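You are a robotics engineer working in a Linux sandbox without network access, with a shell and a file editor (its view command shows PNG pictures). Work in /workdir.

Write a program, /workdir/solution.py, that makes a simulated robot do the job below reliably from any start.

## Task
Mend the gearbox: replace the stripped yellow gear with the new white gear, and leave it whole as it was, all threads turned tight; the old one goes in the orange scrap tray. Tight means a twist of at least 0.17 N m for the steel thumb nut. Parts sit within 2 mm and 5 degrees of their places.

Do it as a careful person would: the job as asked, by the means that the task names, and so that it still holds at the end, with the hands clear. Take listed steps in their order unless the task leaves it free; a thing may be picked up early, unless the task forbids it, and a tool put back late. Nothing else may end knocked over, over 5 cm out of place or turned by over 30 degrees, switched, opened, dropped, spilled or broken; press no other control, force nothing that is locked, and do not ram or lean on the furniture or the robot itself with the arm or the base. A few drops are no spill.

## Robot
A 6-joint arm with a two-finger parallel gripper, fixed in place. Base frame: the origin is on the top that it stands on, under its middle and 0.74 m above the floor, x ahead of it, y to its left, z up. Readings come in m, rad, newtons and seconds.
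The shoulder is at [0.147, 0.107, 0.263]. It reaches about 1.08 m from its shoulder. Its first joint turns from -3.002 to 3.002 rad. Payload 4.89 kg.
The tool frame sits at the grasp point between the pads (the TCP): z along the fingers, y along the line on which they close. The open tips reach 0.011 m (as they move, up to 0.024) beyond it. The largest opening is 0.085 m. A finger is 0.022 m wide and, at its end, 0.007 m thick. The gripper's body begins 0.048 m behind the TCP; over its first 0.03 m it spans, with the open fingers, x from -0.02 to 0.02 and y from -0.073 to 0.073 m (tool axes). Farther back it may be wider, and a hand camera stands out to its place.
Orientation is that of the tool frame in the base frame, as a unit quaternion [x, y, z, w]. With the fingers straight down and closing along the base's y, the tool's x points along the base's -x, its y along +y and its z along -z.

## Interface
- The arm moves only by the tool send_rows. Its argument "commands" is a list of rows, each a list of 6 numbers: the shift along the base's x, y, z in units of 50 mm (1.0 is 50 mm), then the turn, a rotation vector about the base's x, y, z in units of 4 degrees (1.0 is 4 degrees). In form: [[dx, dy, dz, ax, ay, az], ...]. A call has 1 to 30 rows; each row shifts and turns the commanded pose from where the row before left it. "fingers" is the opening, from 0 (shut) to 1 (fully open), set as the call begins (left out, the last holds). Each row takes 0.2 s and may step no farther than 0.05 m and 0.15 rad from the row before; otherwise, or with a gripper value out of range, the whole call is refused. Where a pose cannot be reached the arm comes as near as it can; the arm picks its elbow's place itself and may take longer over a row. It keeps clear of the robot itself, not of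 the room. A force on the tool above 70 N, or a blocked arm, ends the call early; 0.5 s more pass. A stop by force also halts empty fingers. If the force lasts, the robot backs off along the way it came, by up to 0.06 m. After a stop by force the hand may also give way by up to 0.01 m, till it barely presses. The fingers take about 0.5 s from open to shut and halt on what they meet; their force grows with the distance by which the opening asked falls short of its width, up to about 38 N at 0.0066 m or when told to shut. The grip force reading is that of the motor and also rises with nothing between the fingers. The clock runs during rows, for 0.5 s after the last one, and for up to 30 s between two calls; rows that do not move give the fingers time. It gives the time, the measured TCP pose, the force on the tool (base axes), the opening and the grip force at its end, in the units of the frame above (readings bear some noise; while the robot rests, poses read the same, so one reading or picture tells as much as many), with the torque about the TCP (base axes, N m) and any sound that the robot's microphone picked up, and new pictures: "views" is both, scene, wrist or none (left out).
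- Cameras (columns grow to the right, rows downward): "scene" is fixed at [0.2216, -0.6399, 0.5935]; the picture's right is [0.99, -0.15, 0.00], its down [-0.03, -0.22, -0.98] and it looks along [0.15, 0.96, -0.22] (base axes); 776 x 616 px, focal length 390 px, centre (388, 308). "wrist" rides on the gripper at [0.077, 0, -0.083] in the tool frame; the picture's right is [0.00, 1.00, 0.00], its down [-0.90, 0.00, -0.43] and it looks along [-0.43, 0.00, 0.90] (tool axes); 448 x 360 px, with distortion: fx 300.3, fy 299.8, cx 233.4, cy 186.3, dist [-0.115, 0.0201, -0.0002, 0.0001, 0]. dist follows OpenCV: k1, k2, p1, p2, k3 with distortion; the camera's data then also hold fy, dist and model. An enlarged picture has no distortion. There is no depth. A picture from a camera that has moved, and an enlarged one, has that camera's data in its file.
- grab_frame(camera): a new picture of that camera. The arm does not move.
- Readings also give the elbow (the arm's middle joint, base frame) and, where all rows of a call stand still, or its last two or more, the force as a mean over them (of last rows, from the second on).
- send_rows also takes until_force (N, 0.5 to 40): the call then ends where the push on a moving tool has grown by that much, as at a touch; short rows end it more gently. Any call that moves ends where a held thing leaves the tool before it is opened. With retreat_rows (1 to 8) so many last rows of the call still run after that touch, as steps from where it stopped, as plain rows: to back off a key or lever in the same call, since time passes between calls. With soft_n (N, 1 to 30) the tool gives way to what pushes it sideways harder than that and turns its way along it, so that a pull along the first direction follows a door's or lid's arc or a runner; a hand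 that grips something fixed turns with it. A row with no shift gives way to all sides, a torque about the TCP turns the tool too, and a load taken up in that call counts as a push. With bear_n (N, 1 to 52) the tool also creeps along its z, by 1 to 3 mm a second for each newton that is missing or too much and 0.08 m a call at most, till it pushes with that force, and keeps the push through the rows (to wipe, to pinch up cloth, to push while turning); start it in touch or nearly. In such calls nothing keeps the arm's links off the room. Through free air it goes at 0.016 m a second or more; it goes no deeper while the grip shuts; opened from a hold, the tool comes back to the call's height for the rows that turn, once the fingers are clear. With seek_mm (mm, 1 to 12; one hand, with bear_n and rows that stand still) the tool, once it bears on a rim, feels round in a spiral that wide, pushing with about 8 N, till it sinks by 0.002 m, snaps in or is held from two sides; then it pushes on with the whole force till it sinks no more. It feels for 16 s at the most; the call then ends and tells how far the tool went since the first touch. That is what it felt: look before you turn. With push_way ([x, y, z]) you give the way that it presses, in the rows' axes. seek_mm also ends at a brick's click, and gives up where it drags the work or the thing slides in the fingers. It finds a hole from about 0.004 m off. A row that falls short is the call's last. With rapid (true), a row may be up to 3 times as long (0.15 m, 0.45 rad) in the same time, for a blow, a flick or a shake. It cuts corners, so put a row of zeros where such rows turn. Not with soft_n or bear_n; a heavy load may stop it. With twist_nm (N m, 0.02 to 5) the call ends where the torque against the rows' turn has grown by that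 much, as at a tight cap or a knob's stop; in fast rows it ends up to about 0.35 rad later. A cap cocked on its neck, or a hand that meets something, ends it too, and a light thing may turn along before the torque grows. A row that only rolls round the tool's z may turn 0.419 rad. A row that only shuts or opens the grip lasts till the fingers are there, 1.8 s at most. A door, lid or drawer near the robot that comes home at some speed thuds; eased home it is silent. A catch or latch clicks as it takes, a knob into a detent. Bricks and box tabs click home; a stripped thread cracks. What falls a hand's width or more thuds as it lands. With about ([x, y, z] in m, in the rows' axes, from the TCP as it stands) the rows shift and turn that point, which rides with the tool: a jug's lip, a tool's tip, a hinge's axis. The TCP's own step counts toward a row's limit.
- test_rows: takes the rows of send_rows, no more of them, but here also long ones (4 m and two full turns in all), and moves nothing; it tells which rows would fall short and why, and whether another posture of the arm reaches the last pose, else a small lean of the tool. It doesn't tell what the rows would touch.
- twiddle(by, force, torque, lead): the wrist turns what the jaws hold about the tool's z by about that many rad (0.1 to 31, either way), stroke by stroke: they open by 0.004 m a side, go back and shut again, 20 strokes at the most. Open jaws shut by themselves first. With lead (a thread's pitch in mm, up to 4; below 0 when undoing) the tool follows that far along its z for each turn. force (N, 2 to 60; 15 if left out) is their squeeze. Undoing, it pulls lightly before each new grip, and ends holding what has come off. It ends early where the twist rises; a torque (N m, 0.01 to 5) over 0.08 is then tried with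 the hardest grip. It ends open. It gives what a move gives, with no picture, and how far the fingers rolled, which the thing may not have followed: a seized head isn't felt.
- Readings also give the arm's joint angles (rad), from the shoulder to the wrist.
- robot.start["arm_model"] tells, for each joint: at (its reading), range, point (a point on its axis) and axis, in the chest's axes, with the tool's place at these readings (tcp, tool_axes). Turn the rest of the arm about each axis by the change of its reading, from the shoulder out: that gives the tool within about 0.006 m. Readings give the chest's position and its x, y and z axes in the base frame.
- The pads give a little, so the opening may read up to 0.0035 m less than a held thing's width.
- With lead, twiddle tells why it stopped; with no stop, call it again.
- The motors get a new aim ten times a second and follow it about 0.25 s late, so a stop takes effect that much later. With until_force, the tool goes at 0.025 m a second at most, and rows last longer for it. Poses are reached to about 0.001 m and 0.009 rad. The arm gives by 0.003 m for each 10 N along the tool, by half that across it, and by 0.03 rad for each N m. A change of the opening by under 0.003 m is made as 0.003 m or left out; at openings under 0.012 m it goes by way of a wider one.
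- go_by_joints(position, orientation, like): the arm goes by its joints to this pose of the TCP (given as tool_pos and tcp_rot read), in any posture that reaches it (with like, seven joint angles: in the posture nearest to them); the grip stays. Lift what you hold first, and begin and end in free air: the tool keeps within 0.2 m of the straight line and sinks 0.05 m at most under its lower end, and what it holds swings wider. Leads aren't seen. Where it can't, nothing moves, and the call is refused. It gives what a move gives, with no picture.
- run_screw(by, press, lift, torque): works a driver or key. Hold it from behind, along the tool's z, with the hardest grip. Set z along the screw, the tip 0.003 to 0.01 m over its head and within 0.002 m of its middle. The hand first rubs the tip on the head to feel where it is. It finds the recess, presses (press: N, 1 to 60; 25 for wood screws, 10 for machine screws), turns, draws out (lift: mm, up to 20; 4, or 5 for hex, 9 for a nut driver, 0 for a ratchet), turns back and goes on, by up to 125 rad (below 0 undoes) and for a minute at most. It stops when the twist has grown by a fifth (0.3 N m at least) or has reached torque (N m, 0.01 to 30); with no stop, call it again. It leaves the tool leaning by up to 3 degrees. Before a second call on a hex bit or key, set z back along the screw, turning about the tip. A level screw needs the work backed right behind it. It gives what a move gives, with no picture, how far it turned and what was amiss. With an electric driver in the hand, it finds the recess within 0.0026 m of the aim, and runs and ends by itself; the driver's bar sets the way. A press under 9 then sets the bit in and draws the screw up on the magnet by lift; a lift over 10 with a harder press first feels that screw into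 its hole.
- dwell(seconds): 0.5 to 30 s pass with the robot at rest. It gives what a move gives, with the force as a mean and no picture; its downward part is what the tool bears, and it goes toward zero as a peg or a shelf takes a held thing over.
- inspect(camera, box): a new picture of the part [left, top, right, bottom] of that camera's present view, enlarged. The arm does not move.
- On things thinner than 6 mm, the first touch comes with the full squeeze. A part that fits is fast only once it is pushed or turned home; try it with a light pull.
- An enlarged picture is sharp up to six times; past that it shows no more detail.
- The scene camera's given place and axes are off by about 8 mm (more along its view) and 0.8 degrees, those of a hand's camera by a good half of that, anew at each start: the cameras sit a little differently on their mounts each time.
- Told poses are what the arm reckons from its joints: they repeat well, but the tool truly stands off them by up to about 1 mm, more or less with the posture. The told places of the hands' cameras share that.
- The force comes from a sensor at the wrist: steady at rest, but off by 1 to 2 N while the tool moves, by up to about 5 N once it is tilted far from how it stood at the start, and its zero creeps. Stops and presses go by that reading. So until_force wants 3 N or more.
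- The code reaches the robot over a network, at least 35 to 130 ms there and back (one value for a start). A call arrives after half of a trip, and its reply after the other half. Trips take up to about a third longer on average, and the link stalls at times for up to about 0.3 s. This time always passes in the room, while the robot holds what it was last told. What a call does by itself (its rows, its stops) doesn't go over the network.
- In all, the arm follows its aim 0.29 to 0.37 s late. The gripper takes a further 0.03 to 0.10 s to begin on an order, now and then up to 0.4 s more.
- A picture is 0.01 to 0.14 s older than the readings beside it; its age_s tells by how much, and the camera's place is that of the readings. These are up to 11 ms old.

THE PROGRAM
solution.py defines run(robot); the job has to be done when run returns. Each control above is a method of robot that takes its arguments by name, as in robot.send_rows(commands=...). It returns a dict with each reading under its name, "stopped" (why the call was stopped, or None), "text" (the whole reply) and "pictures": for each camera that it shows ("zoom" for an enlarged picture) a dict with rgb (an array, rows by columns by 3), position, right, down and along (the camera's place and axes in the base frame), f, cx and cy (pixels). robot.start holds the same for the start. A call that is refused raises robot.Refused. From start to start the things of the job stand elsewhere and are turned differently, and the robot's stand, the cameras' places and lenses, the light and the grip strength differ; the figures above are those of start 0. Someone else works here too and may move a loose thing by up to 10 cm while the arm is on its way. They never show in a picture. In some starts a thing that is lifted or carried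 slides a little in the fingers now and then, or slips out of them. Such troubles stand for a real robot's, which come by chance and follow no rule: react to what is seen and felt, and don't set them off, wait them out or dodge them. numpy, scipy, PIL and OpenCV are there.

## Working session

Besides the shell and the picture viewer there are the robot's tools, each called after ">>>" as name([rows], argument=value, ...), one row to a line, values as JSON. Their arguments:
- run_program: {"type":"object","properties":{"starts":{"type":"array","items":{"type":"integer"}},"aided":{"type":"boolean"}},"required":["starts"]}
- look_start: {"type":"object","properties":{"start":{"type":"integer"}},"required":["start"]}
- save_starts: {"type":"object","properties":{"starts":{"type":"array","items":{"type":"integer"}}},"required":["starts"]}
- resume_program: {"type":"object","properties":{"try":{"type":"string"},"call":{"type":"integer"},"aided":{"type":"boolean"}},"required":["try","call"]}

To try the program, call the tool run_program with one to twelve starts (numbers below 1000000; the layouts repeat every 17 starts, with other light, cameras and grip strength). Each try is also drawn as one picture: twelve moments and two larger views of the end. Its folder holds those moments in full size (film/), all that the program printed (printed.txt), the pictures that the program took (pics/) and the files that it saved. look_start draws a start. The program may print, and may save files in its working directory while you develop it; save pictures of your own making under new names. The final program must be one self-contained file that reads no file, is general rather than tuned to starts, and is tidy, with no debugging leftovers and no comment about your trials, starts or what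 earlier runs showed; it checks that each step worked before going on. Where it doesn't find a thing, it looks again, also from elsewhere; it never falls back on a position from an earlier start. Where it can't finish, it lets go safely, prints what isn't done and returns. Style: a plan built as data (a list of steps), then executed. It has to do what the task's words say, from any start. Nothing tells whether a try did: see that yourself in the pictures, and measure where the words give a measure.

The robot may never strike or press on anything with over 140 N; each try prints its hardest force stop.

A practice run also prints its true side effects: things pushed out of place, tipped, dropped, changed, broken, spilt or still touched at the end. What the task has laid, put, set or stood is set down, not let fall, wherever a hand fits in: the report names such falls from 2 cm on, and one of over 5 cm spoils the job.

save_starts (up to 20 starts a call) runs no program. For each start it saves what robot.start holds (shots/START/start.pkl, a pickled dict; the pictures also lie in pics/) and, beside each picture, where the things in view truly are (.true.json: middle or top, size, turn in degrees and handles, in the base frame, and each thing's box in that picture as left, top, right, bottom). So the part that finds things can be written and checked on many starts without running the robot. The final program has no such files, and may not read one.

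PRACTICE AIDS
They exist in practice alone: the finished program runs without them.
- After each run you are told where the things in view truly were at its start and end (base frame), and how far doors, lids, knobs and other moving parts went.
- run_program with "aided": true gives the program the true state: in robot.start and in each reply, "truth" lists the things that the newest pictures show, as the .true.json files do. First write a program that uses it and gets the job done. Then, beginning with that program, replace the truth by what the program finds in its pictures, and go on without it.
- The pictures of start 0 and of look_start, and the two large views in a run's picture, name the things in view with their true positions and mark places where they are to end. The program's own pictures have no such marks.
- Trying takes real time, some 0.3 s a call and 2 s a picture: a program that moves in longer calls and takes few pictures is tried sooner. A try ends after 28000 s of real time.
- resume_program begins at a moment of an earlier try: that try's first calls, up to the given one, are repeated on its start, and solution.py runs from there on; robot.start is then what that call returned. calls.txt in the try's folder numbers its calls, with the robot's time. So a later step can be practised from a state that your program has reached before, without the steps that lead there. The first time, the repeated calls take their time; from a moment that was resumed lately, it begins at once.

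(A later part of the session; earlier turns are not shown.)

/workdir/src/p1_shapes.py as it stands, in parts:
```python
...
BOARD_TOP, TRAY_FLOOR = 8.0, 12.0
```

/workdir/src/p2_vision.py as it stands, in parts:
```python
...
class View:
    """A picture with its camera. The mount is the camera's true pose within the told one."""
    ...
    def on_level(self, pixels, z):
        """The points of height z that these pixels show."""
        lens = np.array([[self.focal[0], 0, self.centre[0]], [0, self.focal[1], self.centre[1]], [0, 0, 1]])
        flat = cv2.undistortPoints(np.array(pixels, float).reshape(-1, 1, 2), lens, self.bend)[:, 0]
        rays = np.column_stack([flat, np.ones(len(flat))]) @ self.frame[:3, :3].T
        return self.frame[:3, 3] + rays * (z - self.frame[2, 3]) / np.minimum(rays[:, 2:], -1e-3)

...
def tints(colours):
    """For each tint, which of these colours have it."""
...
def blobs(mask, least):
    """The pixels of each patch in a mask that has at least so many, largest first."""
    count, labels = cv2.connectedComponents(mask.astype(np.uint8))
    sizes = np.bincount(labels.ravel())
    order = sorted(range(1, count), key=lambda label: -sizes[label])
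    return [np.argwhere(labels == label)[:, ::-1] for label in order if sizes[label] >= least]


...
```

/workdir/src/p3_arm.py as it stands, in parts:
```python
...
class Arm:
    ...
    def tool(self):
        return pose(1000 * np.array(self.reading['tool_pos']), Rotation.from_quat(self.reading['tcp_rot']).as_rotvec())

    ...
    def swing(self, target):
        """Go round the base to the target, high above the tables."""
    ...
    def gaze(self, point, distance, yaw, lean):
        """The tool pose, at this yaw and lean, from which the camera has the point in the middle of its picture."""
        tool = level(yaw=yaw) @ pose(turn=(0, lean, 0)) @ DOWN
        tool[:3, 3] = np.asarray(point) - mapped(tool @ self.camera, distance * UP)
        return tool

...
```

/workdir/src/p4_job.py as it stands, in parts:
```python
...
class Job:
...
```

```bash
cd /workdir; cat dev/devhook.py dev/build.py dev/common.py; ls runs/010_start10 runs/010_start10/pics; cat runs/010_start10/log.txt
```

```text
import pickle
_n = [0]
_log = []
def _f(a, k=1): return '[' + ' '.join('%.*f' % (k, x) for x in a) + ']'
def dev(tag, job, view=None, shape=None, place=None, score=None):
    arm = job.arm; r = arm.reading; T = arm.tool @ DOWN
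    line = '%6.1f %s' % (r['clock'], tag)
    if view is not None:
        _n[0] += 1
        line += ' #%d s=%.2f at %s yaw %.1f tilt %.1f' % (_n[0], score, _f(place[:3, 3]), np.degrees(yaw_of(place)), np.degrees(tilt_of(place)))
        if 'hand' in tag: line += ' rel ' + _f((inverse(arm.tool) @ place)[:3, 3], 2) + _f(np.degrees((inverse(T) @ place)[:2, 2]))
        if 'calib' in tag: line += ' mount ' + _f(view.mount[:3, 3]) + _f(np.degrees(turn_between(np.eye(4), view.mount)), 2)
        state = {k: v for k, v in vars(view).items() if k not in ('image', 'flow', 'bodies', 'rgb')}
        state['png'] = cv2.imencode('.png', view.rgb)[1]
        state['bodies'] = [(p, [tuple(s) for s in ss]) for p, ss in view.bodies]
        pickle.dump(dict(view=state, tag=tag, edges=shape.edges, place=place, score=score, tool=arm.tool, housing=job.housing, seated=[p.name for p in job.seated], loose={p.name: v for p, v in job.loose.items()}), open('v%03d.pkl' % _n[0], 'wb'))
    elif not tag.startswith('step'):
        line += ' tcp %s yaw %.1f lean %s F %s M %s w %.1f ff %.0f %s' % (_f(T[:3, 3]), np.degrees(yaw_of(T)), _f(np.degrees(T[:2, 2]), 2), _f(r['force']), _f(r['moment'], 2), arm.opening, r['finger_force'], (r['stopped'] or '')[:70])
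        line += ' ' + ' '.join(x for x in r['text'].split('\n') if any(k in x for k in ('rolled', 'strokes', 'sound', 'heard')))
    with open('log.txt', 'a') as f: f.write(line + '\n')
    if tag == 'mishap':
        _n[0] += 1
        rep = job.robot.grab_frame(camera='wrist')
        cv2.imwrite('mishap%03d.png' % _n[0], rep['pictures']['wrist']['rgb'][..., ::-1])
        with open('log.txt', 'a') as f:
            for t in rep.get('truth') or []: f.write('        truth %s %s yaw %s tilt %s\n' % (t['name'], t.get('centre'), t.get('yaw'), t.get('tilt')))
import sys, glob, re
src = ''.join(open(f).read() for f in sorted(glob.glob('/workdir/src/p*.py')))
if len(sys.argv) > 1 and sys.argv[1] == 'final':
    src = re.sub(r'^ *for view in views:\n *dev\(.*\n', '', src, flags=re.M)
    src = re.sub(r'^ *dev\(.*\n', '', src, flags=re.M)
else:
    src += open('/workdir/dev/devhook.py').read()
    for extra in sys.argv[1:]: src += '\n' + open(extra).read()
src = re.sub(r'\n{4,}', '\n\n\n', src)
open('/workdir/solution.py', 'w').write(src)
compile(src, 'solution.py', 'exec'); print(src.count('\n'), 'lines')
import sys, pickle, glob, importlib.util, numpy as np, cv2
np.set_printoptions(suppress=True, precision=2, linewidth=170)
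def load_src(*names):
    g = {}
    for f in sorted(glob.glob('/workdir/src/p*.py')):
        if not names or any(n in f for n in names): exec(compile(open(f).read(), f, 'exec'), g)
    return g
def save(name, ims, cols=2):
    h = max(i.shape[0] for i in ims); w = max(i.shape[1] for i in ims)
    W = np.zeros((h * ((len(ims) + cols - 1) // cols), w * cols, 3), np.uint8)
    for k, im in enumerate(ims): W[k // cols * h:k // cols * h + im.shape[0], k % cols * w:k % cols * w + im.shape[1]] = im
    cv2.imwrite('/workdir/v/' + name, W[..., ::-1])
def draw(v, P, scale=2, col=(255, 255, 0), im=None, text=None):
    if im is None: im = cv2.resize(v.rgb, None, fx=scale, fy=scale, interpolation=cv2.INTER_CUBIC)
    if len(P):
      for u in (v.project(P) + .5) * scale - .5:
        if np.abs(u).max() < 5000: cv2.circle(im, tuple(int(round(x * 8)) for x in u), 7, col, -1, cv2.LINE_AA, 3)
    if text: cv2.putText(im, text, (4, 14), 0, .45, (255, 255, 0), 1, cv2.LINE_AA)
    return im
runs/010_start10:
calls.txt
film
film.png
log.txt
pics
printed.txt
solution.py

runs/010_start10/pics:
000_scene.json
000_scene.png
000_wrist.json
000_wrist.png
003_wrist.json
003_wrist.png
008_wrist.json
008_wrist.png
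010_wrist.json
010_wrist.png
013_wrist.json
013_wrist.png
017_wrist.json
017_wrist.png
025_wrist.json
025_wrist.png
029_wrist.json
029_wrist.png
032_wrist.json
032_wrist.png
   0.0 step find the gearbox
```

```bash
cd /workdir; for f in runs/010_start10/pics/*_wrist.json; do echo $f $(python -c "
import json,sys; d=json.load(open('$f')); print(d['position'], d['along'], d['right'])"); done; python -c "
import pickle,numpy as np
for s in (10,27,44,61):
    d=pickle.load(open(f'shots/{s}/start.pkl','rb'))
    print(s,{k:d[k] for k in ('tool_pos','tcp_rot','joint angles','elbow')})
print(d['arm_model'])
"; cat shots/10/pics/000_scene.true.json | head -c 1500
```

```text
runs/010_start10/pics/000_wrist.json [-0.3559, -0.7236, 0.5288] [0.4317, 0.0003, -0.902] [-0.0014, 1.0, -0.0003]
runs/010_start10/pics/003_wrist.json [-0.3516, -0.719, 0.5276] [0.4316, -0.0072, -0.902] [0.0163, 0.9999, -0.0002]
runs/010_start10/pics/008_wrist.json [-0.3516, -0.719, 0.5276] [0.4317, -0.0071, -0.902] [0.0162, 0.9999, -0.0002]
runs/010_start10/pics/010_wrist.json [-0.3306, -0.738, 0.5238] [0.4037, -0.0769, -0.9116] [0.1748, 0.9846, -0.0057]
runs/010_start10/pics/013_wrist.json [-0.3357, -0.7354, 0.5224] [0.3927, -0.0938, -0.9148] [0.2132, 0.9769, -0.0088]
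runs/010_start10/pics/017_wrist.json [-0.3949, -0.6554, 0.5135] [0.3125, -0.2078, -0.9269] [0.5728, 0.8196, 0.0094]
runs/010_start10/pics/025_wrist.json [-0.3949, -0.6554, 0.5134] [0.3126, -0.2078, -0.9268] [0.5728, 0.8196, 0.0094]
runs/010_start10/pics/029_wrist.json [-0.3949, -0.6554, 0.5134] [0.3126, -0.2078, -0.9268] [0.5728, 0.8196, 0.0094]
runs/010_start10/pics/032_wrist.json [-0.3949, -0.6555, 0.5134] [0.3126, -0.2078, -0.9268] [0.5728, 0.8196, 0.0094]
10 {'tool_pos': [-0.2789, -0.7242, 0.4456], 'tcp_rot': [0.0, 1.0, -0.001, 0.0], 'joint angles': [-2.178, 0.88, 0.0, 0.29, 1.169, 1.571, -2.178], 'elbow': [-0.121, -0.2731, 0.5338]}
27 {'tool_pos': [0.0237, -0.5093, 0.3648], 'tcp_rot': [0.0, 1.0, -0.001, 0.001], 'joint angles': [-1.909, 0.021, 0.0, 1.759, 1.78, 1.569, -1.909], 'elbow': [0.0639, -0.0111, 0.688]}
44 {'tool_pos': [0.1823, -0.5267, 0.3612], 'tcp_rot': [0.001, 1.0, 0.0, 0.0], 'joint angles': [-1.593, 0.096, 0.0, 1.688, 1.785, 1.571, -1.592], 'elbow': [0.066, -0.041, 0.6859]}
61 {'tool_pos': [0.3202, -0.2975, 0.2683], 'tcp_rot': [0.0, 1.0, 0.0, 0.0], 'joint angles': [-1.199, -0.194, 0.0, 2.211, 2.018, 1.571, -1.201], 'elbow': [0.037, 0.0788, 0.6799]}
{'at': [-1.19956, -0.19321, 0.0, 2.21186, 2.01812, 1.5701, -1.20009], 'range': [[-2.96706, 2.96706], [-1.65806, 1.95477], [0.0, 0.0], [0.03491, 2.86234], [-1.15192, 4.76475], [-2.96706, 2.96706], [-3.05433, 3.05433]], 'point': [[0.06, 0.0, 0.0], [0.1886, 0.0501, 0.0], [0.1886, 0.0501, 0.0], [0.0369, 0.0786, 0.4171], [0.1651, -0.2507, 0.2474], [0.2835, -0.2046, 0.2474], [0.3198, -0.2977, 0.1473]], 'axis': [[0.0, 0.0, 1.0], [0.9319, 0.3628, 0.0], [0.0, 0.0, 0.0], [0.9319, 0.3628, 0.0], [-0.9319, -0.3628, 0.0], [-0.3628, 0.9319, 0.0006], [0.0004, 0.0008, -1.0]], 'slides': [False, False, False, False, False, False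, False], 'tcp': [0.3198, -0.2976, 0.0053], 'tool_axes': [[-1.0, -0.0005, -0.0004], [-0.0005, 1.0, 0.0008], [0.0004, 0.0008, -1.0]]}
{"time_s": 0.0, "things": [{"name": "new white gear", "centre": [0.082, -0.68, 0.017], "size": [0.047, 0.047, 0.018], "yaw": 102.0, "tilt": 0, "foot_top_z": [0.008, 0.026], "box": [366, 449, 389, 474]}, {"name": "black gear", "centre": [0.095, -0.514, 0.059], "size": [0.045, 0.045, 0.018], "yaw": -90.0, "tilt": 0, "foot_top_z": [0.05, 0.068], "box": [447, 459, 464, 486]}, {"name": "aluminium gear", "centre": [0.095, -0.484, 0.068], "size": [0.043, 0.043, 0.018], "yaw": -90.0, "tilt": 0, "foot_top_z": [0.059, 0.077], "box": [464, 460, 480, 486]}, {"name": "steel output gear", "centre": [0.095, -0.514, 0.082], "size": [0.039, 0.039, 0.027], "yaw": -90.0, "tilt": 0, "foot_top_z": [0.068, 0.095], "box": [451, 461, 465, 485]}, {"name": "blue gear cover", "centre": [0.095, -0.495, 0.082], "size": [0.148, 0.03, 0.008], "yaw": -90.0, "tilt": 0, "foot_top_z": [0.078, 0.086], "box": [431, 464, 508, 484]}, {"name": "red output disc", "centre": [0.095, -0.514, 0.092], "size": [0.034, 0.034, 0.009], "yaw": -90.0, "tilt": 0, "foot_top_z": [0.087, 0.096], "box": [452, 464, 470, 484]}, {"name": "steel thumb nut", "centre": [0.095, -0.435, 0.093], "size": [0.024, 0.024, 0.014], "yaw": -90.0, "tilt": 0, "foot_top_z": [0.086, 0.1], "box": [495, 468, 509, 483]}, {"name": "steel thumb nut", "centre": [0.095, -0.555, 0.093], "size": [0.024, 0.024, 0.014], "yaw": -90.0, "tilt": 0, "foot_top_z": [0.086, 0.1], "box": [433, 466, 447, 481]}, {"name": "gear scrap", "top": [0.165, -0.255, 0.012], "size":
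```

View /workdir/runs/010_start10/film.png

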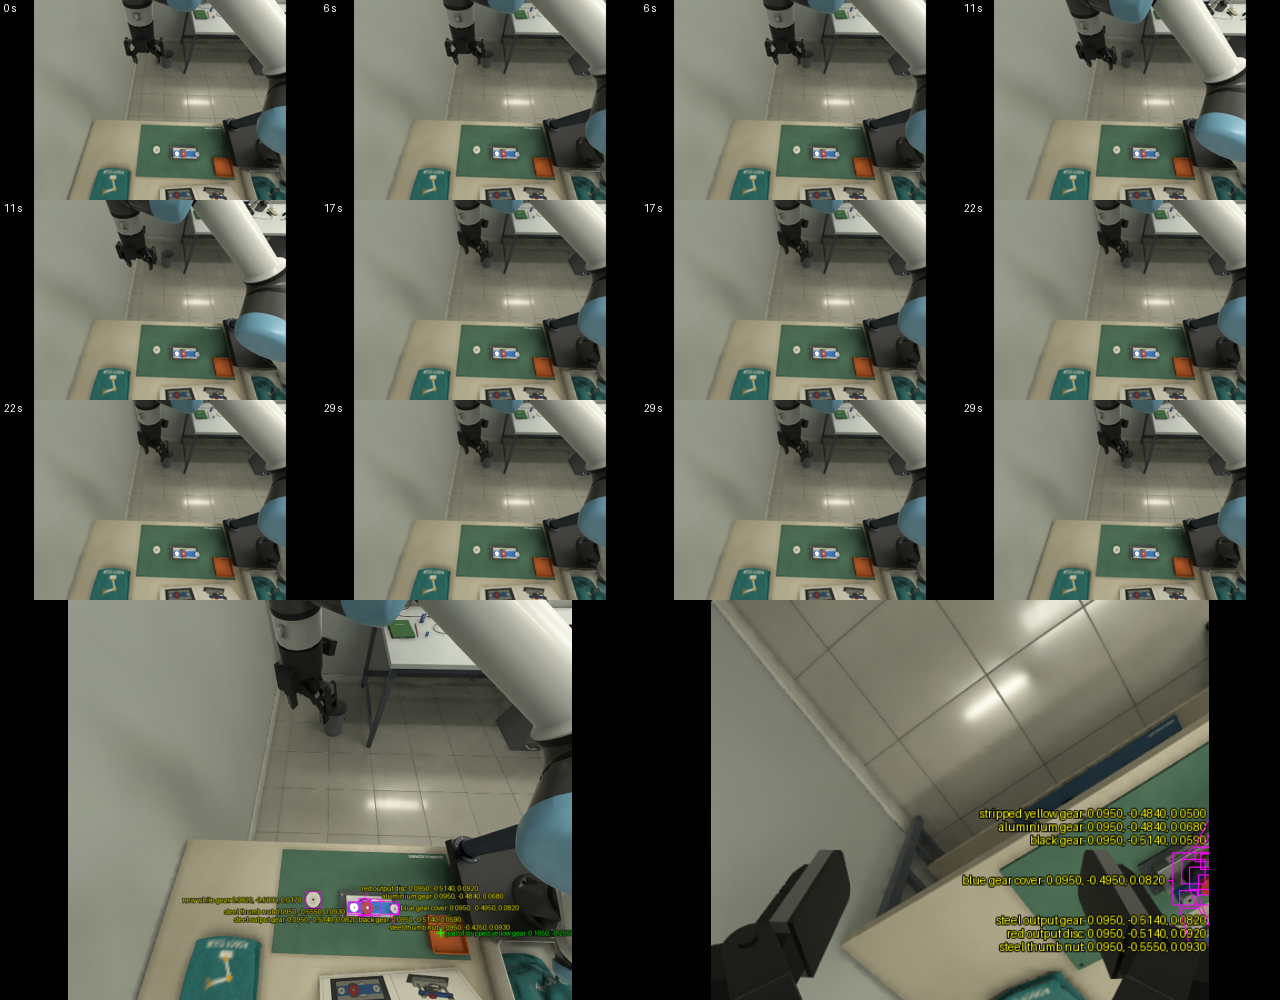

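```bash
cd /workdir; cat > dev/x_short.py <<'EOF'
def run(robot):
    job = Job(robot); arm = job.arm
    orig = robot.send_rows
    class R:
        def __getattr__(s, k): return getattr(robot, k)
        def send_rows(s, **kw):
            r = orig(**kw); print(len(kw['commands']), np.round(kw['commands'][0], 2), 'stopped=', r['stopped'], '|', r['text'][:900]); return r
    arm.robot = R()
    scene = View(robot.start['pictures']['scene'], np.eye(4))
    point = [np.median(scene.on_level(pixels, BOARD_TOP), axis=0) for pixels in blobs(tints(scene.image)['green'], 800)[:3]][0]
    print(point)
    target = arm.gaze(point, 460, np.arctan2(point[1], point[0]), 0.3)
    print(target.round(2))
    arm.swing(target)
    print(arm.tool.round(2))
    q = Rotation.from_matrix(target[:3, :3]).as_quat()
    r = robot.go_by_joints(position=(target[:3, 3] / 1000).tolist(), orientation=q.tolist())
    print(r['text'])
EOF
python dev/build.py dev/x_short.py
```

```text
1193 lines
```

>>> run_program(starts=[10], aided=true)

```text
start 10: the program ran to its end; ended at 4 s after 2 calls; force stops 0; side effects: none; picture: runs/011_start10/film.png
truly, at the start (base frame, m): new white gear middle [0.082, -0.68, 0.017], turned 102.0 degrees; black gear middle [0.095, -0.514, 0.059], turned -90.0 degrees; aluminium gear middle [0.095, -0.484, 0.068], turned -90.0 degrees; steel output gear middle [0.095, -0.514, 0.082], turned -90.0 degrees; blue gear cover middle [0.095, -0.495, 0.082], turned -90.0 degrees; red output disc middle [0.095, -0.514, 0.092], turned -90.0 degrees; steel thumb nut middle [0.095, -0.435, 0.093], turned -90.0 degrees; steel thumb nut middle [0.095, -0.555, 0.093], turned -90.0 degrees; gear scrap top [0.165, -0.255, 0.012], turned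 -90.0 degrees
truly, at the end (base frame, m): new white gear middle [0.082, -0.68, 0.017], turned 102.0 degrees; black gear middle [0.095, -0.514, 0.059], turned -90.0 degrees; aluminium gear middle [0.095, -0.484, 0.068], turned -90.0 degrees; steel output gear middle [0.095, -0.514, 0.082], turned -90.0 degrees; blue gear cover middle [0.095, -0.495, 0.082], turned -90.0 degrees; red output disc middle [0.095, -0.514, 0.092], turned -90.0 degrees; steel thumb nut middle [0.095, -0.435, 0.093], turned -90.0 degrees; steel thumb nut middle [0.095, -0.555, 0.093], turned -90.0 degrees; stripped yellow gear middle [0.095, -0.484, 0.05], turned -90.0 degrees; gear scrap top [0.165, -0.255, 0.012], turned -90.0 degrees; gearbox housing middle [0.095, -0.495, 0.053], turned -90.0 degrees; green work board middle [0.075, -0.495, 0.009], turned -90.0 degrees; gearbox leaflet middle [0.366, -0.435, 0.133], turned -85.0 degrees; orange scrap tray middle [0.165, -0.255, 0.021], turned -90.0 degrees
[  83.77804394 -507.5715272     8.        ]
[[-1.6000e-01  9.9000e-01 -5.0000e-02  7.9440e+01]
 [ 9.4000e-01  1.6000e-01  2.9000e-01 -4.8992e+02]
 [ 3.0000e-01  0.0000e+00 -9.6000e-01  3.6084e+02]
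 [ 0.0000e+00  0.0000e+00  0.0000e+00  1.0000e+00]]
18 [ 0.13  0.09 -0.03  0.    0.08 -0.37] stopped= None | clock: 1.2
tool_pos: [-0.2741, -0.7205, 0.4445]
tcp_rot: [0.009, 1.0, -0.001, 0.0]
force: [0.2, 0.4, -0.5]
moment: [-0.05, 0.04, 0.0]
gripper_width: 0.0851
finger_force: 0.0
joint angles: [-2.175, 0.84, 0.0, 0.368, 1.208, 1.571, -2.157]
elbow: [-0.114, -0.2642, 0.5471]
out of reach, approached as far as the arm can: row 2 (row 2: the arm would meet the robot's body; short by 0.016 m and 0.052 rad)
joints allow a turn about the tool's z of: [5.061, -0.873]
chest position: [0.0001, -0.0002, 0.263]
chest axes: [[1.0, 0.0, 0.0], [0.0, 1.0, 0.0], [0.0, 0.0, 1.0]]
[[-1.000e+00  2.000e-02 -0.000e+00 -2.741e+02]
 [ 2.000e-02  1.000e+00 -0.000e+00 -7.205e+02]
 [-0.000e+00 -0.000e+00 -1.000e+00  4.445e+02]
 [ 0.000e+00  0.000e+00  0.000e+00  1.000e+00]]
clock: 4.2
tool_pos: [0.0794, -0.49, 0.361]
tcp_rot: [0.641, 0.753, 0.098, -0.114]
force: [-1.1, 1.0, 0.3]
moment: [-0.16, -0.14, -0.06]
gripper_width: 0.0851
finger_force: 0.0
joint angles: [-1.758, 0.148, 0.0, 1.583, 1.447, 1.67, -0.332]
elbow: [0.0552, -0.063, 0.683]
chest position: [0.0001, -0.0001, 0.263]
chest axes: [[1.0, 0.0001, 0.0], [-0.0001, 1.0, 0.0], [0.0, 0.0, 1.0]]
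```

```bash
cd /workdir; python - <<'EOF'
import pickle,glob,numpy as np,json
from scipy.spatial.transform import Rotation as R
rows=[]
for f in glob.glob('shots/*/start.pkl'):
    s=int(f.split('/')[1]); d=pickle.load(open(f,'rb')); p=np.array(d['tool_pos'])*1000
    M=R.from_quat(d['tcp_rot']).as_matrix()
    rows.append((s%17,s,p.round(),round(np.hypot(*p[:2])),round(np.degrees(np.arctan2(p[1],p[0]))),M[:,2].round(2),d['joint angles']))
for r in sorted(rows,key=lambda r:r[:2]): print(*r)
EOF
grep -v "housing\|calib" runs/010_start4/log.txt | cut -c1-170 | head -120
```

```text
0 0 [ 441. -137.  329.] 462 -17 [ 0.  0. -1.] [-0.682, -0.225, 0.0, 2.072, 1.845, 1.569, -0.681]
0 17 [463. -81. 339.] 470 -10 [ 0.  0. -1.] [-0.531, -0.216, 0.0, 2.037, 1.82, 1.571, -0.531]
0 1003 [448. 202. 323.] 491 24 [ 0.  0. -1.] [0.168, -0.136, 0.0, 2.016, 1.881, 1.567, 0.169]
1 1 [ 549. -141.  324.] 567 -14 [ 0.  0. -1.] [-0.548, 0.044, 0.0, 1.843, 1.887, 1.571, -0.548]
1 18 [ 534. -269.  322.] 598 -27 [ 0.  0. -1.] [-0.764, 0.131, 0.0, 1.752, 1.883, 1.571, -0.763]
2 2 [625. -56. 290.] 627 -5 [ 0.  0. -1.] [-0.339, 0.208, 0.0, 1.747, 1.955, 1.571, -0.337]
2 19 [462. 208. 295.] 507 24 [ 0. -0. -1.] [0.18, -0.07, 0.0, 2.033, 1.965, 1.574, 0.176]
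2 123456 [472.  16. 314.] 472 2 [ 0.  0. -1.] [-0.293, -0.195, 0.0, 2.087, 1.894, 1.571, -0.293]
3 3 [390. 426. 296.] 577 47 [ 0.  0. -1.] [0.66, 0.136, 0.0, 1.815, 1.951, 1.571, 0.66]
3 20 [443. 168. 270.] 474 21 [ 0.  0. -1.] [0.087, -0.131, 0.0, 2.159, 2.026, 1.571, 0.087]
4 4 [ 438. -224.  317.] 492 -27 [ 0.  0. -1.] [-0.845, -0.124, 0.0, 2.021, 1.897, 1.571, -0.845]
4 21 [ 524. -272.  306.] 590 -27 [-0.  0. -1.] [-0.784, 0.126, 0.0, 1.801, 1.925, 1.569, -0.785]
5 5 [305. 338. 265.] 455 48 [ 0.  0. -1.] [0.618, -0.127, 0.0, 2.168, 2.04, 1.571, 0.618]
6 6 [534. 173. 348.] 562 18 [ 0.  0. -1.] [0.082, 0.016, 0.0, 1.806, 1.824, 1.571, 0.082]
7 7 [439. 110. 334.] 452 14 [ 0.  0. -1.] [-0.063, -0.258, 0.0, 2.08, 1.822, 1.571, -0.065]
8 8 [309. 315. 346.] 441 46 [ 0.  0. -1.] [0.562, -0.248, 0.0, 2.042, 1.796, 1.573, 0.564]
8 25 [549. -61. 340.] 553 -6 [ 0.  0. -1.] [-0.4, -0.007, 0.0, 1.852, 1.845, 1.571, -0.4]
8 999999 [611.  69. 276.] 615 6 [ 0.  0. -1.] [-0.119, 0.194, 0.0, 1.803, 1.997, 1.571, -0.119]
9 9 [ 471. -171.  344.] 501 -20 [ 0.  0. -1.] [-0.702, -0.129, 0.0, 1.955, 1.824, 1.571, -0.702]
10 10 [-279. -724.  446.] 776 -111 [ 0. -0. -1.] [-2.178, 0.88, 0.0, 0.29, 1.169, 1.571, -2.178]
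10 27 [  24. -509.  365.] 510 -87 [ 0. -0. -1.] [-1.909, 0.021, 0.0, 1.759, 1.78, 1.569, -1.909]
10 44 [ 182. -527.  361.] 557 -71 [ 0.  0. -1.] [-1.593, 0.096, 0.0, 1.688, 1.785, 1.571, -1.592]
10 61 [ 320. -298.  268.] 437 -43 [ 0.  0. -1.] [-1.199, -0.194, 0.0, 2.211, 2.018, 1.571, -1.201]
10 777777 [-297. -717.  446.] 776 -113 [ 0. -0. -1.] [-2.203, 0.89, 0.0, 0.269, 1.161, 1.569, -2.201]
11 11 [448. 265. 285.] 520 31 [ 0.  0. -1.] [0.311, -0.017, 0.0, 2.011, 1.993, 1.571, 0.309]
12 12 [574. 109. 350.] 585 11 [-0.  0. -1.] [-0.049, 0.066, 0.0, 1.749, 1.813, 1.571, -0.049]
13 13 [445. -43. 275.] 447 -6 [-0.  0. -1.] [-0.463, -0.22, 0.0, 2.215, 1.991, 1.573, -0.459]
13 50010 [589.  91. 280.] 596 9 [ 0. -0. -1.] [-0.082, 0.148, 0.0, 1.848, 1.998, 1.571, -0.082]
14 14 [313. 315. 269.] 444 45 [-0. -0. -1.] [0.557, -0.169, 0.0, 2.19, 2.019, 1.573, 0.557]
14 31 [ 542. -352.  329.] 646 -33 [ 0.  0. -1.] [-0.859, 0.246, 0.0, 1.593, 1.84, 1.571, -0.859]
14 1000 [ 566. -209.  326.] 603 -20 [-0.  0. -1.] [-0.639, 0.133, 0.0, 1.74, 1.873, 1.571, -0.639]
15 15 [ 486. -263.  337.] 553 -28 [ 0.  0. -1.] [-0.824, 0.016, 0.0, 1.838, 1.854, 1.571, -0.824]
15 32 [434. 136. 305.] 455 17 [ 0.  0. -1.] [0.007, -0.225, 0.0, 2.136, 1.913, 1.571, 0.007]
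15 1001 [456. 290. 293.] 541 32 [-0.  0. -1.] [0.354, 0.028, 0.0, 1.944, 1.97, 1.569, 0.356]
16 16 [394. 192. 271.] 439 26 [ 0.  0. -1.] [0.168, -0.223, 0.0, 2.227, 2.004, 1.571, 0.168]
16 33 [546. -97. 309.] 554 -10 [ 0.  0. -1.] [-0.471, 0.023, 0.0, 1.906, 1.929, 1.571, -0.471]
16 1002 [463. 327. 324.] 567 35 [-0.  0. -1.] [0.421, 0.068, 0.0, 1.819, 1.885, 1.571, 0.421]
   0.0 step find the gearbox
   6.0 gearbox #1 s=0.00 at [539.7 104.2 0.0] yaw -0.5 tilt 0.0
   6.0 step measure the wrist camera on it
  31.6 step map the board and find the scrap tray
  45.1 tray #7 s=0.98 at [304.1 164.0 0.0] yaw 0.3 tilt 0.0
  45.1 step find the white gear
  48.2 spots white gear #8 s=0.00 at [496.2 112.2 8.0] yaw 0.0 tilt 0.0
  48.2 examine white gear #9 s=0.12 at [489.5 110.8 46.8] yaw 10.0 tilt 40.7
  48.2 examine white gear #10 s=0.13 at [483.0 105.8 3.9] yaw 7.6 tilt 27.2
  48.2 examine white gear #11 s=0.16 at [487.1 109.3 59.4] yaw 8.0 tilt 44.1
  61.6 spots white gear #12 s=0.00 at [865.0 121.5 8.0] yaw 0.0 tilt 0.0
  61.6 examine white gear #13 s=0.96 at [862.0 122.4 3.8] yaw 9.4 tilt 15.3
  61.6 step take the red disc off
  70.5 examine red disc #15 s=0.89 at [564.8 95.1 86.0] yaw -0.1 tilt 0.0
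  79.1 gripped red disc tcp [564.5 95.4 109.9] yaw 0.1 lean [0.23 0.00] F [0.8 -0.1 0.9] M [-0.02 0.11 0.02] w 34.1 ff 45  
  90.6 touch -0.4 red disc tcp [566.3 -14.9 31.1] yaw 0.1 lean [-0.23 0.11] F [0.1 -0.6 1.4] M [0.10 0.02 0.02] w 34.1 ff 44 stopped in row 13: the force on the tool chan
  94.8 examine red disc #16 s=0.93 at [566.3 -15.3 7.0] yaw 0.3 tilt 0.0
  94.8 step take the second thumb nut off
  99.0 examine second thumb nut #18 s=0.90 at [605.6 95.1 85.0] yaw -0.5 tilt 0.0
 175.3 undo tcp [605.2 95.1 112.7] yaw 139.5 lean [0.44 0.20] F [0.0 -0.7 0.2] M [0.10 -0.01 0.00] w 34.7 ff 0  fingers rolled: -14.992 strokes: 6
 253.9 undo tcp [604.8 95.2 114.7] yaw 139.5 lean [-0.04 -0.11] F [-0.2 -0.7 0.9] M [0.10 -0.02 0.00] w 34.7 ff 0  fingers rolled: -14.992 strokes: 6
 303.5 undo tcp [604.8 95.1 121.3] yaw 150.7 lean [-0.33 0.09] F [0.5 0.5 0.0] M [-0.07 0.06 -0.01] w 23.2 ff 44 it has come off its thread and is still held fingers roll
 303.5 gripped second thumb nut tcp [604.8 95.1 121.3] yaw 150.7 lean [-0.33 0.09] F [0.5 0.5 0.0] M [-0.07 0.06 -0.01] w 23.2 ff 44 it has come off its thread and is sti
 319.3 touch -0.9 second thumb nut tcp [685.1 156.2 32.5] yaw 0.3 lean [0.11 0.00] F [-0.1 -0.5 1.2] M [0.06 -0.01 0.01] w 23.2 ff 45 stopped in row 16: the force on the 
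 323.3 examine second thumb nut #22 s=0.99 at [685.6 155.9 7.0] yaw -4.6 tilt 0.0
 323.3 step take the first thumb nut off
 327.7 examine first thumb nut #24 s=0.89 at [485.5 94.9 85.0] yaw -0.4 tilt 0.0
 404.7 undo tcp [483.7 95.7 113.4] yaw 139.6 lean [0.12 -0.66] F [-0.3 -0.4 1.3] M [0.05 -0.04 0.00] w 34.7 ff 0  fingers rolled: -14.992 strokes: 6
 484.7 undo tcp [483.9 95.6 114.9] yaw 139.1 lean [-0.31 0.48] F [-0.3 -0.6 1.2] M [0.08 -0.05 0.00] w 34.7 ff 0  fingers rolled: -14.992 strokes: 6
 534.8 undo tcp [483.6 96.3 122.2] yaw 150.1 lean [0.47 -0.01] F [-0.2 -0.5 1.0] M [0.09 -0.03 -0.01] w 23.2 ff 45 it has come off its thread and is still held fingers ro
 534.8 gripped first thumb nut tcp [483.6 96.3 122.2] yaw 150.1 lean [0.47 -0.01] F [-0.2 -0.5 1.0] M [0.09 -0.03 -0.01] w 23.2 ff 45 it has come off its thread and is st
 550.0 touch 0.1 first thumb nut tcp [405.6 94.2 33.5] yaw 0.2 lean [-0.11 0.11] F [-0.8 -0.8 1.1] M [0.13 -0.11 -0.01] w 23.2 ff 45 stopped in row 14: the force on the t
 553.9 examine first thumb nut #28 s=0.99 at [405.8 93.7 7.0] yaw -3.1 tilt 0.0
 553.9 step take the blue cover off
 558.1 examine blue cover #30 s=0.90 at [544.2 95.7 77.0] yaw 0.0 tilt 0.0
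 566.9 gripped blue cover tcp [544.0 95.8 102.2] yaw -0.3 lean [0.00 0.23] F [-0.4 -0.4 1.2] M [0.06 -0.08 0.01] w 30.1 ff 44  
 576.7 touch 9.1 blue cover tcp [526.1 -15.7 41.0] yaw 0.2 lean [-0.11 -0.11] F [-0.5 -0.3 1.5] M [0.04 -0.11 0.01] w 30.1 ff 44 stopped in row 4: the force on the tool c
 580.5 examine blue cover #31 s=0.98 at [526.3 -15.6 13.7] yaw 0.7 tilt 4.7
 580.5 step take the steel gear off
 584.4 examine steel gear #33 s=0.78 at [563.0 95.7 67.0] yaw -0.3 tilt 0.0
 593.3 gripped steel gear tcp [563.1 95.5 90.5] yaw 0.2 lean [-0.11 -0.11] F [-1.3 -0.1 1.5] M [0.05 -0.19 0.00] w 39.1 ff 45  
 605.4 touch -0.3 steel gear tcp [685.7 45.5 30.6] yaw 0.2 lean [-0.11 -0.11] F [-1.1 -0.5 1.1] M [0.10 -0.13 0.02] w 39.1 ff 45 stopped in row 13: the force on the tool 
 609.3 examine steel gear #34 s=0.91 at [685.6 45.5 7.0] yaw -0.4 tilt 0.0
 609.3 step take the aluminium gear off
 613.8 examine aluminium gear #36 s=0.93 at [533.0 95.6 58.0] yaw -0.3 tilt 0.0
 623.1 gripped aluminium gear tcp [533.2 95.5 80.8] yaw 0.2 lean [0.00 -0.11] F [-0.6 -0.5 1.2] M [0.08 -0.10 0.00] w 43.1 ff 45  
 636.0 touch -0.3 aluminium gear tcp [395.9 14.4 30.1] yaw 0.2 lean [0.00 -0.11] F [-0.6 -0.9 1.4] M [0.11 -0.10 0.01] w 43.1 ff 45 stopped in row 12: the force on the to
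 639.9 examine aluminium gear #37 s=0.99 at [395.7 14.4 7.0] yaw -0.3 tilt 0.0
 639.9 step take the black gear off
 644.3 examine black gear #39 s=0.77 at [562.8 95.3 49.0] yaw -0.2 tilt 0.0
 653.0 gripped black gear tcp [563.3 95.5 72.0] yaw 0.2 lean [-0.00 -0.00] F [-1.0 -0.6 1.7] M [0.09 -0.16 0.01] w 45.3 ff 45  
 666.5 touch 0.4 black gear tcp [655.8 -44.7 30.4] yaw 0.2 lean [-0.11 0.11] F [-0.5 -1.3 1.4] M [0.19 -0.06 0.00] w 45.3 ff 45 stopped in row 13: the force on the tool c
 670.4 examine black gear #40 s=0.78 at [655.3 -44.7 7.0] yaw -1.0 tilt 0.0
 670.4 step put the yellow gear in the scrap tray
 675.0 examine yellow gear #42 s=0.65 at [532.7 95.4 40.0] yaw -0.3 tilt 0.0
 684.0 gripped yellow gear tcp [533.0 95.1 62.4] yaw 0.2 lean [0.00 -0.23] F [-0.5 -0.2 1.1] M [0.07 -0.14 0.01] w 47.1 ff 45  
 690.6 tray #43 s=0.69 at [303.4 165.0 0.0] yaw 0.2 tilt 0.0
 699.8 touch -0.7 yellow gear tcp [303.8 164.5 34.0] yaw 0.2 lean [-0.11 -0.11] F [-0.1 -1.7 1.0] M [0.24 -0.01 0.01] w 47.1 ff 45 stopped in row 14: the force on the too
 703.8 examine yellow gear #44 s=0.72 at [303.4 164.8 12.0] yaw -0.2 tilt 0.0
 703.8 step put the white gear on
 709.0 examine white gear #45 s=0.91 at [863.8 122.3 3.3] yaw 9.4 tilt 15.3
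 718.7 gripped white gear tcp [870.0 122.7 25.7] yaw -0.3 lean [15.11 0.08] F [-0.8 -1.2 0.7] M [0.14 -0.14 -0.04] w 47.1 ff 45  
 728.9 in hand white gear #47 s=0.79 at [532.5 95.8 114.2] yaw 3.1 tilt 2.4 rel [0.97 -0.06 21.99][0.8 -2.1]
 739.8 push 0 -0.2 white gear tcp [534.4 95.8 61.8] yaw -3.0 lean [-0.11 0.12] F [0.0 -0.2 2.6] M [0.01 -0.05 0.01] w 47.1 ff 44 stopped in row 23: the force on the tool 
 746.4 examine white gear #49 s=0.96 at [533.1 95.7 40.0] yaw 0.1 tilt 0.0
 746.4 step put the black gear on
 749.2 examine black gear #50 s=0.76 at [655.2 -44.6 7.0] yaw -1.0 tilt 0.0
 758.3 gripped black gear tcp [655.2 -44.3 30.2] yaw 0.0 lean [-0.00 0.11] F [-1.1 -0.5 4.1] M [0.09 -0.08 -0.01] w 45.3 ff 44  
 766.9 in hand black gear #52 s=0.72 at [564.3 96.1 113.2] yaw -1.0 tilt 0.5 rel [-0.76 0.04 23.84][0.3 0.1]
 776.9 push 0 -0.5 black gear tcp [562.4 95.7 72.4] yaw 1.3 lean [-0.00 0.23] F [-1.0 -1.1 2.2] M [0.15 -0.16 0.01] w 45.3 ff 44 stopped in row 21: the force on the tool 
 783.5 examine black gear #54 s=0.71 at [562.7 95.3 49.0] yaw 0.3 tilt 0.0
 783.5 step put the aluminium gear on
 786.3 examine aluminium gear #55 s=0.99 at [395.7 14.3 7.0] yaw -0.3 tilt 0.0
 795.5 gripped aluminium gear tcp [395.4 14.1 30.3] yaw -0.2 lean [0.11 -0.23] F [-0.5 -0.1 0.5] M [0.00 -0.08 -0.01] w 43.1 ff 45  
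 803.6 in hand aluminium gear #57 s=0.84 at [533.3 95.5 113.4] yaw 0.2 tilt 0.2 rel [-0.79 -0.27 24.12][0.1 0.3]
 812.6 push 0 -0.8 aluminium gear tcp [532.7 95.6 81.3] yaw 0.3 lean [-0.23 0.11] F [-0.1 -1.2 2.1] M [0.16 -0.01 0.01] w 43.1 ff 45 stopped in row 14: the force on the t
 819.1 examine aluminium gear #59 s=0.91 at [532.8 95.5 58.0] yaw 0.2 tilt 0.0
 819.1 step put the steel gear on
 821.7 examine steel gear #60 s=0.91 at [685.8 45.6 7.0] yaw -0.4 tilt 0.0
 830.9 gripped steel gear tcp [685.9 45.4 31.7] yaw 0.3 lean [-0.00 0.11] F [-0.6 -0.8 1.2] M [0.13 -0.10 0.00] w 39.1 ff 44  
 839.3 in hand steel gear #62 s=0.67 at [563.2 95.3 111.9] yaw -0.4 tilt 0.3 rel [0.05 -0.21 24.89][0.2 0.1]
 847.6 push 0 -0.4 steel gear tcp [563.2 95.7 91.5] yaw 0.8 lean [-0.34 -0.23] F [-0.3 -0.3 1.6] M [0.04 -0.07 0.00] w 39.1 ff 45 stopped in row 12: the force on the tool
 854.1 examine steel gear #64 s=0.81 at [563.4 95.5 67.0] yaw 0.1 tilt 0.0
 854.1 step put the blue cover on
 856.3 examine blue cover #65 s=0.99 at [526.4 -15.6 13.7] yaw 0.7 tilt 4.7
 865.6 gripped blue cover tcp [523.7 -16.4 39.0] yaw 0.8 lean [-4.69 -1.06] F [-0.5 -1.3 1.6] M [0.17 -0.10 0.02] w 30.1 ff 44  
 872.8 in hand blue cover #67 s=0.89 at [545.3 95.5 112.4] yaw -0.6 tilt 1.1 rel [-0.91 -0.25 24.99][-0.2 0.9]
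 882.3 push 0 0.2 blue cover tcp [543.4 95.9 102.2] yaw 0.1 lean [0.23 0.23] F [0.2 -0.6 1.7] M [0.11 0.06 0.00] w 30.1 ff 44 stopped in row 19: the force on the tool cha
 888.4 examine blue cover #69 s=0.90 at [544.3 95.7 77.0] yaw -0.0 tilt 0.0
 888.4 step put the first thumb nut on
 890.8 examine first thumb nut #70 s=0.99 at [405.8 93.6 7.0] yaw -3.0 tilt 0.0
 900.2 gripped first thumb nut tcp [405.6 93.7 32.8] yaw 0.1 lean [0.23 0.23] F [-0.7 -1.1 1.9] M [0.15 -0.11 0.01] w 23.6 ff 45  
 907.6 in hand first thumb nut #72 s=0.89 at [483.9 95.4 111.7] yaw -3.0 tilt 1.4 rel [-0.11 -0.42 25.27][-0.0 1.5]
 912.9 push 0 -0.6 first thumb nut tcp [483.8 95.2 116.2] yaw 0.1 lean [0.00 -0.11] F [0.6 -1.1 1.7] M [0.11 0.09 -0.01] w 23.2 ff 45 stopped in row 15: the force on the 
 963.2 do up tcp [483.1 95.4 113.2] yaw -139.7 lean [0.46 0.41] F [-0.2 -0.6 1.4] M [0.09 -0.04 -0.02] w 34.7 ff 0  fingers rolled: 14.992 strokes: 6
1027.4 do up tcp [482.8 95.3 113.4] yaw -139.3 lean [-0.19 0.18] F [0.6 -0.6 1.1] M [0.09 0.07 0.00] w 35.3 ff 0  fingers rolled: 14.992 strokes: 6
1077.9 do up tcp [482.6 95.7 112.5] yaw -45.5 lean [-0.29 0.49] F [-0.2 -1.4 1.0] M [0.21 -0.04 0.01] w 35.7 ff 0 the twist at the wrist rose to the torque asked for fing
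1085.3 examine first thumb nut #76 s=0.89 at [482.9 95.8 85.0] yaw -2.1 tilt 0.0
1085.3 step put the second thumb nut on
1088.0 examine second thumb nut #77 s=0.98 at [685.8 155.8 7.0] yaw -4.6 tilt 0.0
1097.0 gripped second thumb nut tcp [685.3 155.8 32.9] yaw 0.2 lean [0.11 0.11] F [0.7 -1.4 1.4] M [0.16 0.09 0.00] w 23.6 ff 45  
1105.7 in hand second thumb nut #79 s=0.92 at [603.1 95.2 110.8] yaw -4.6 tilt 1.4 rel [-0.14 -0.41 25.79][0.1 1.3]
1110.8 push 0 -0.7 second thumb nut tcp [602.3 95.0 116.6] yaw 0.2 lean [0.23 0.00] F [-2.5 -3.8 2.0] M [0.26 0.05 -0.01] w 23.2 ff 45 stopped in row 14: the force on the
1161.3 do up tcp [602.5 95.1 114.3] yaw -139.5 lean [-0.62 0.02] F [-0.2 -1.0 0.7] M [0.15 -0.03 0.01] w 35.3 ff 0  fingers rolled: 14.992 strokes: 6
1227.2 do up tcp [602.6 94.8 113.8] yaw -139.4 lean [0.19 -0.18] F [0.2 -1.1 1.2] M [0.17 0.03 0.01] w 35.3 ff 0  fingers rolled: 14.992 strokes: 6
1277.2 do up tcp [602.8 94.9 112.2] yaw -49.3 lean [0.05 0.10] F [0.8 -1.1 1.0] M [0.16 0.11 0.00] w 35.7 ff 0 the twist at the wrist rose to the torque asked for fingers
1285.1 examine second thumb nut #83 s=0.90 at [603.3 94.5 85.0] yaw -5.5 tilt 0.0
1285.1 step put the red disc on
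1287.2 examine red disc #84 s=0.95 at [566.7 -15.2 7.0] yaw 0.3 tilt 0.0
1296.5 gripped red disc tcp [567.5 -15.1 32.2] yaw -0.5 lean [0.23 -0.23] F [-0.3 -0.5 1.4] M [0.06 -0.03 0.00] w 34.1 ff 45  
1304.4 in hand red disc #86 s=0.90 at [562.5 95.1 112.3] yaw 0.7 tilt 0.5 rel [0.31 -0.22 25.38][0.1 0.4]
1311.9 push 0 -0.4 red disc tcp [563.4 95.3 111.0] yaw -0.3 lean [0.00 0.23] F [0.8 -0.9 1.5] M [0.12 0.15 0.01] w 34.1 ff 45 stopped in row 8: the force on the tool chan
1318.3 examine red disc #88 s=0.92 at [562.8 94.9 86.0] yaw 0.1 tilt 0.0
1318.3 step draw the hand back
```

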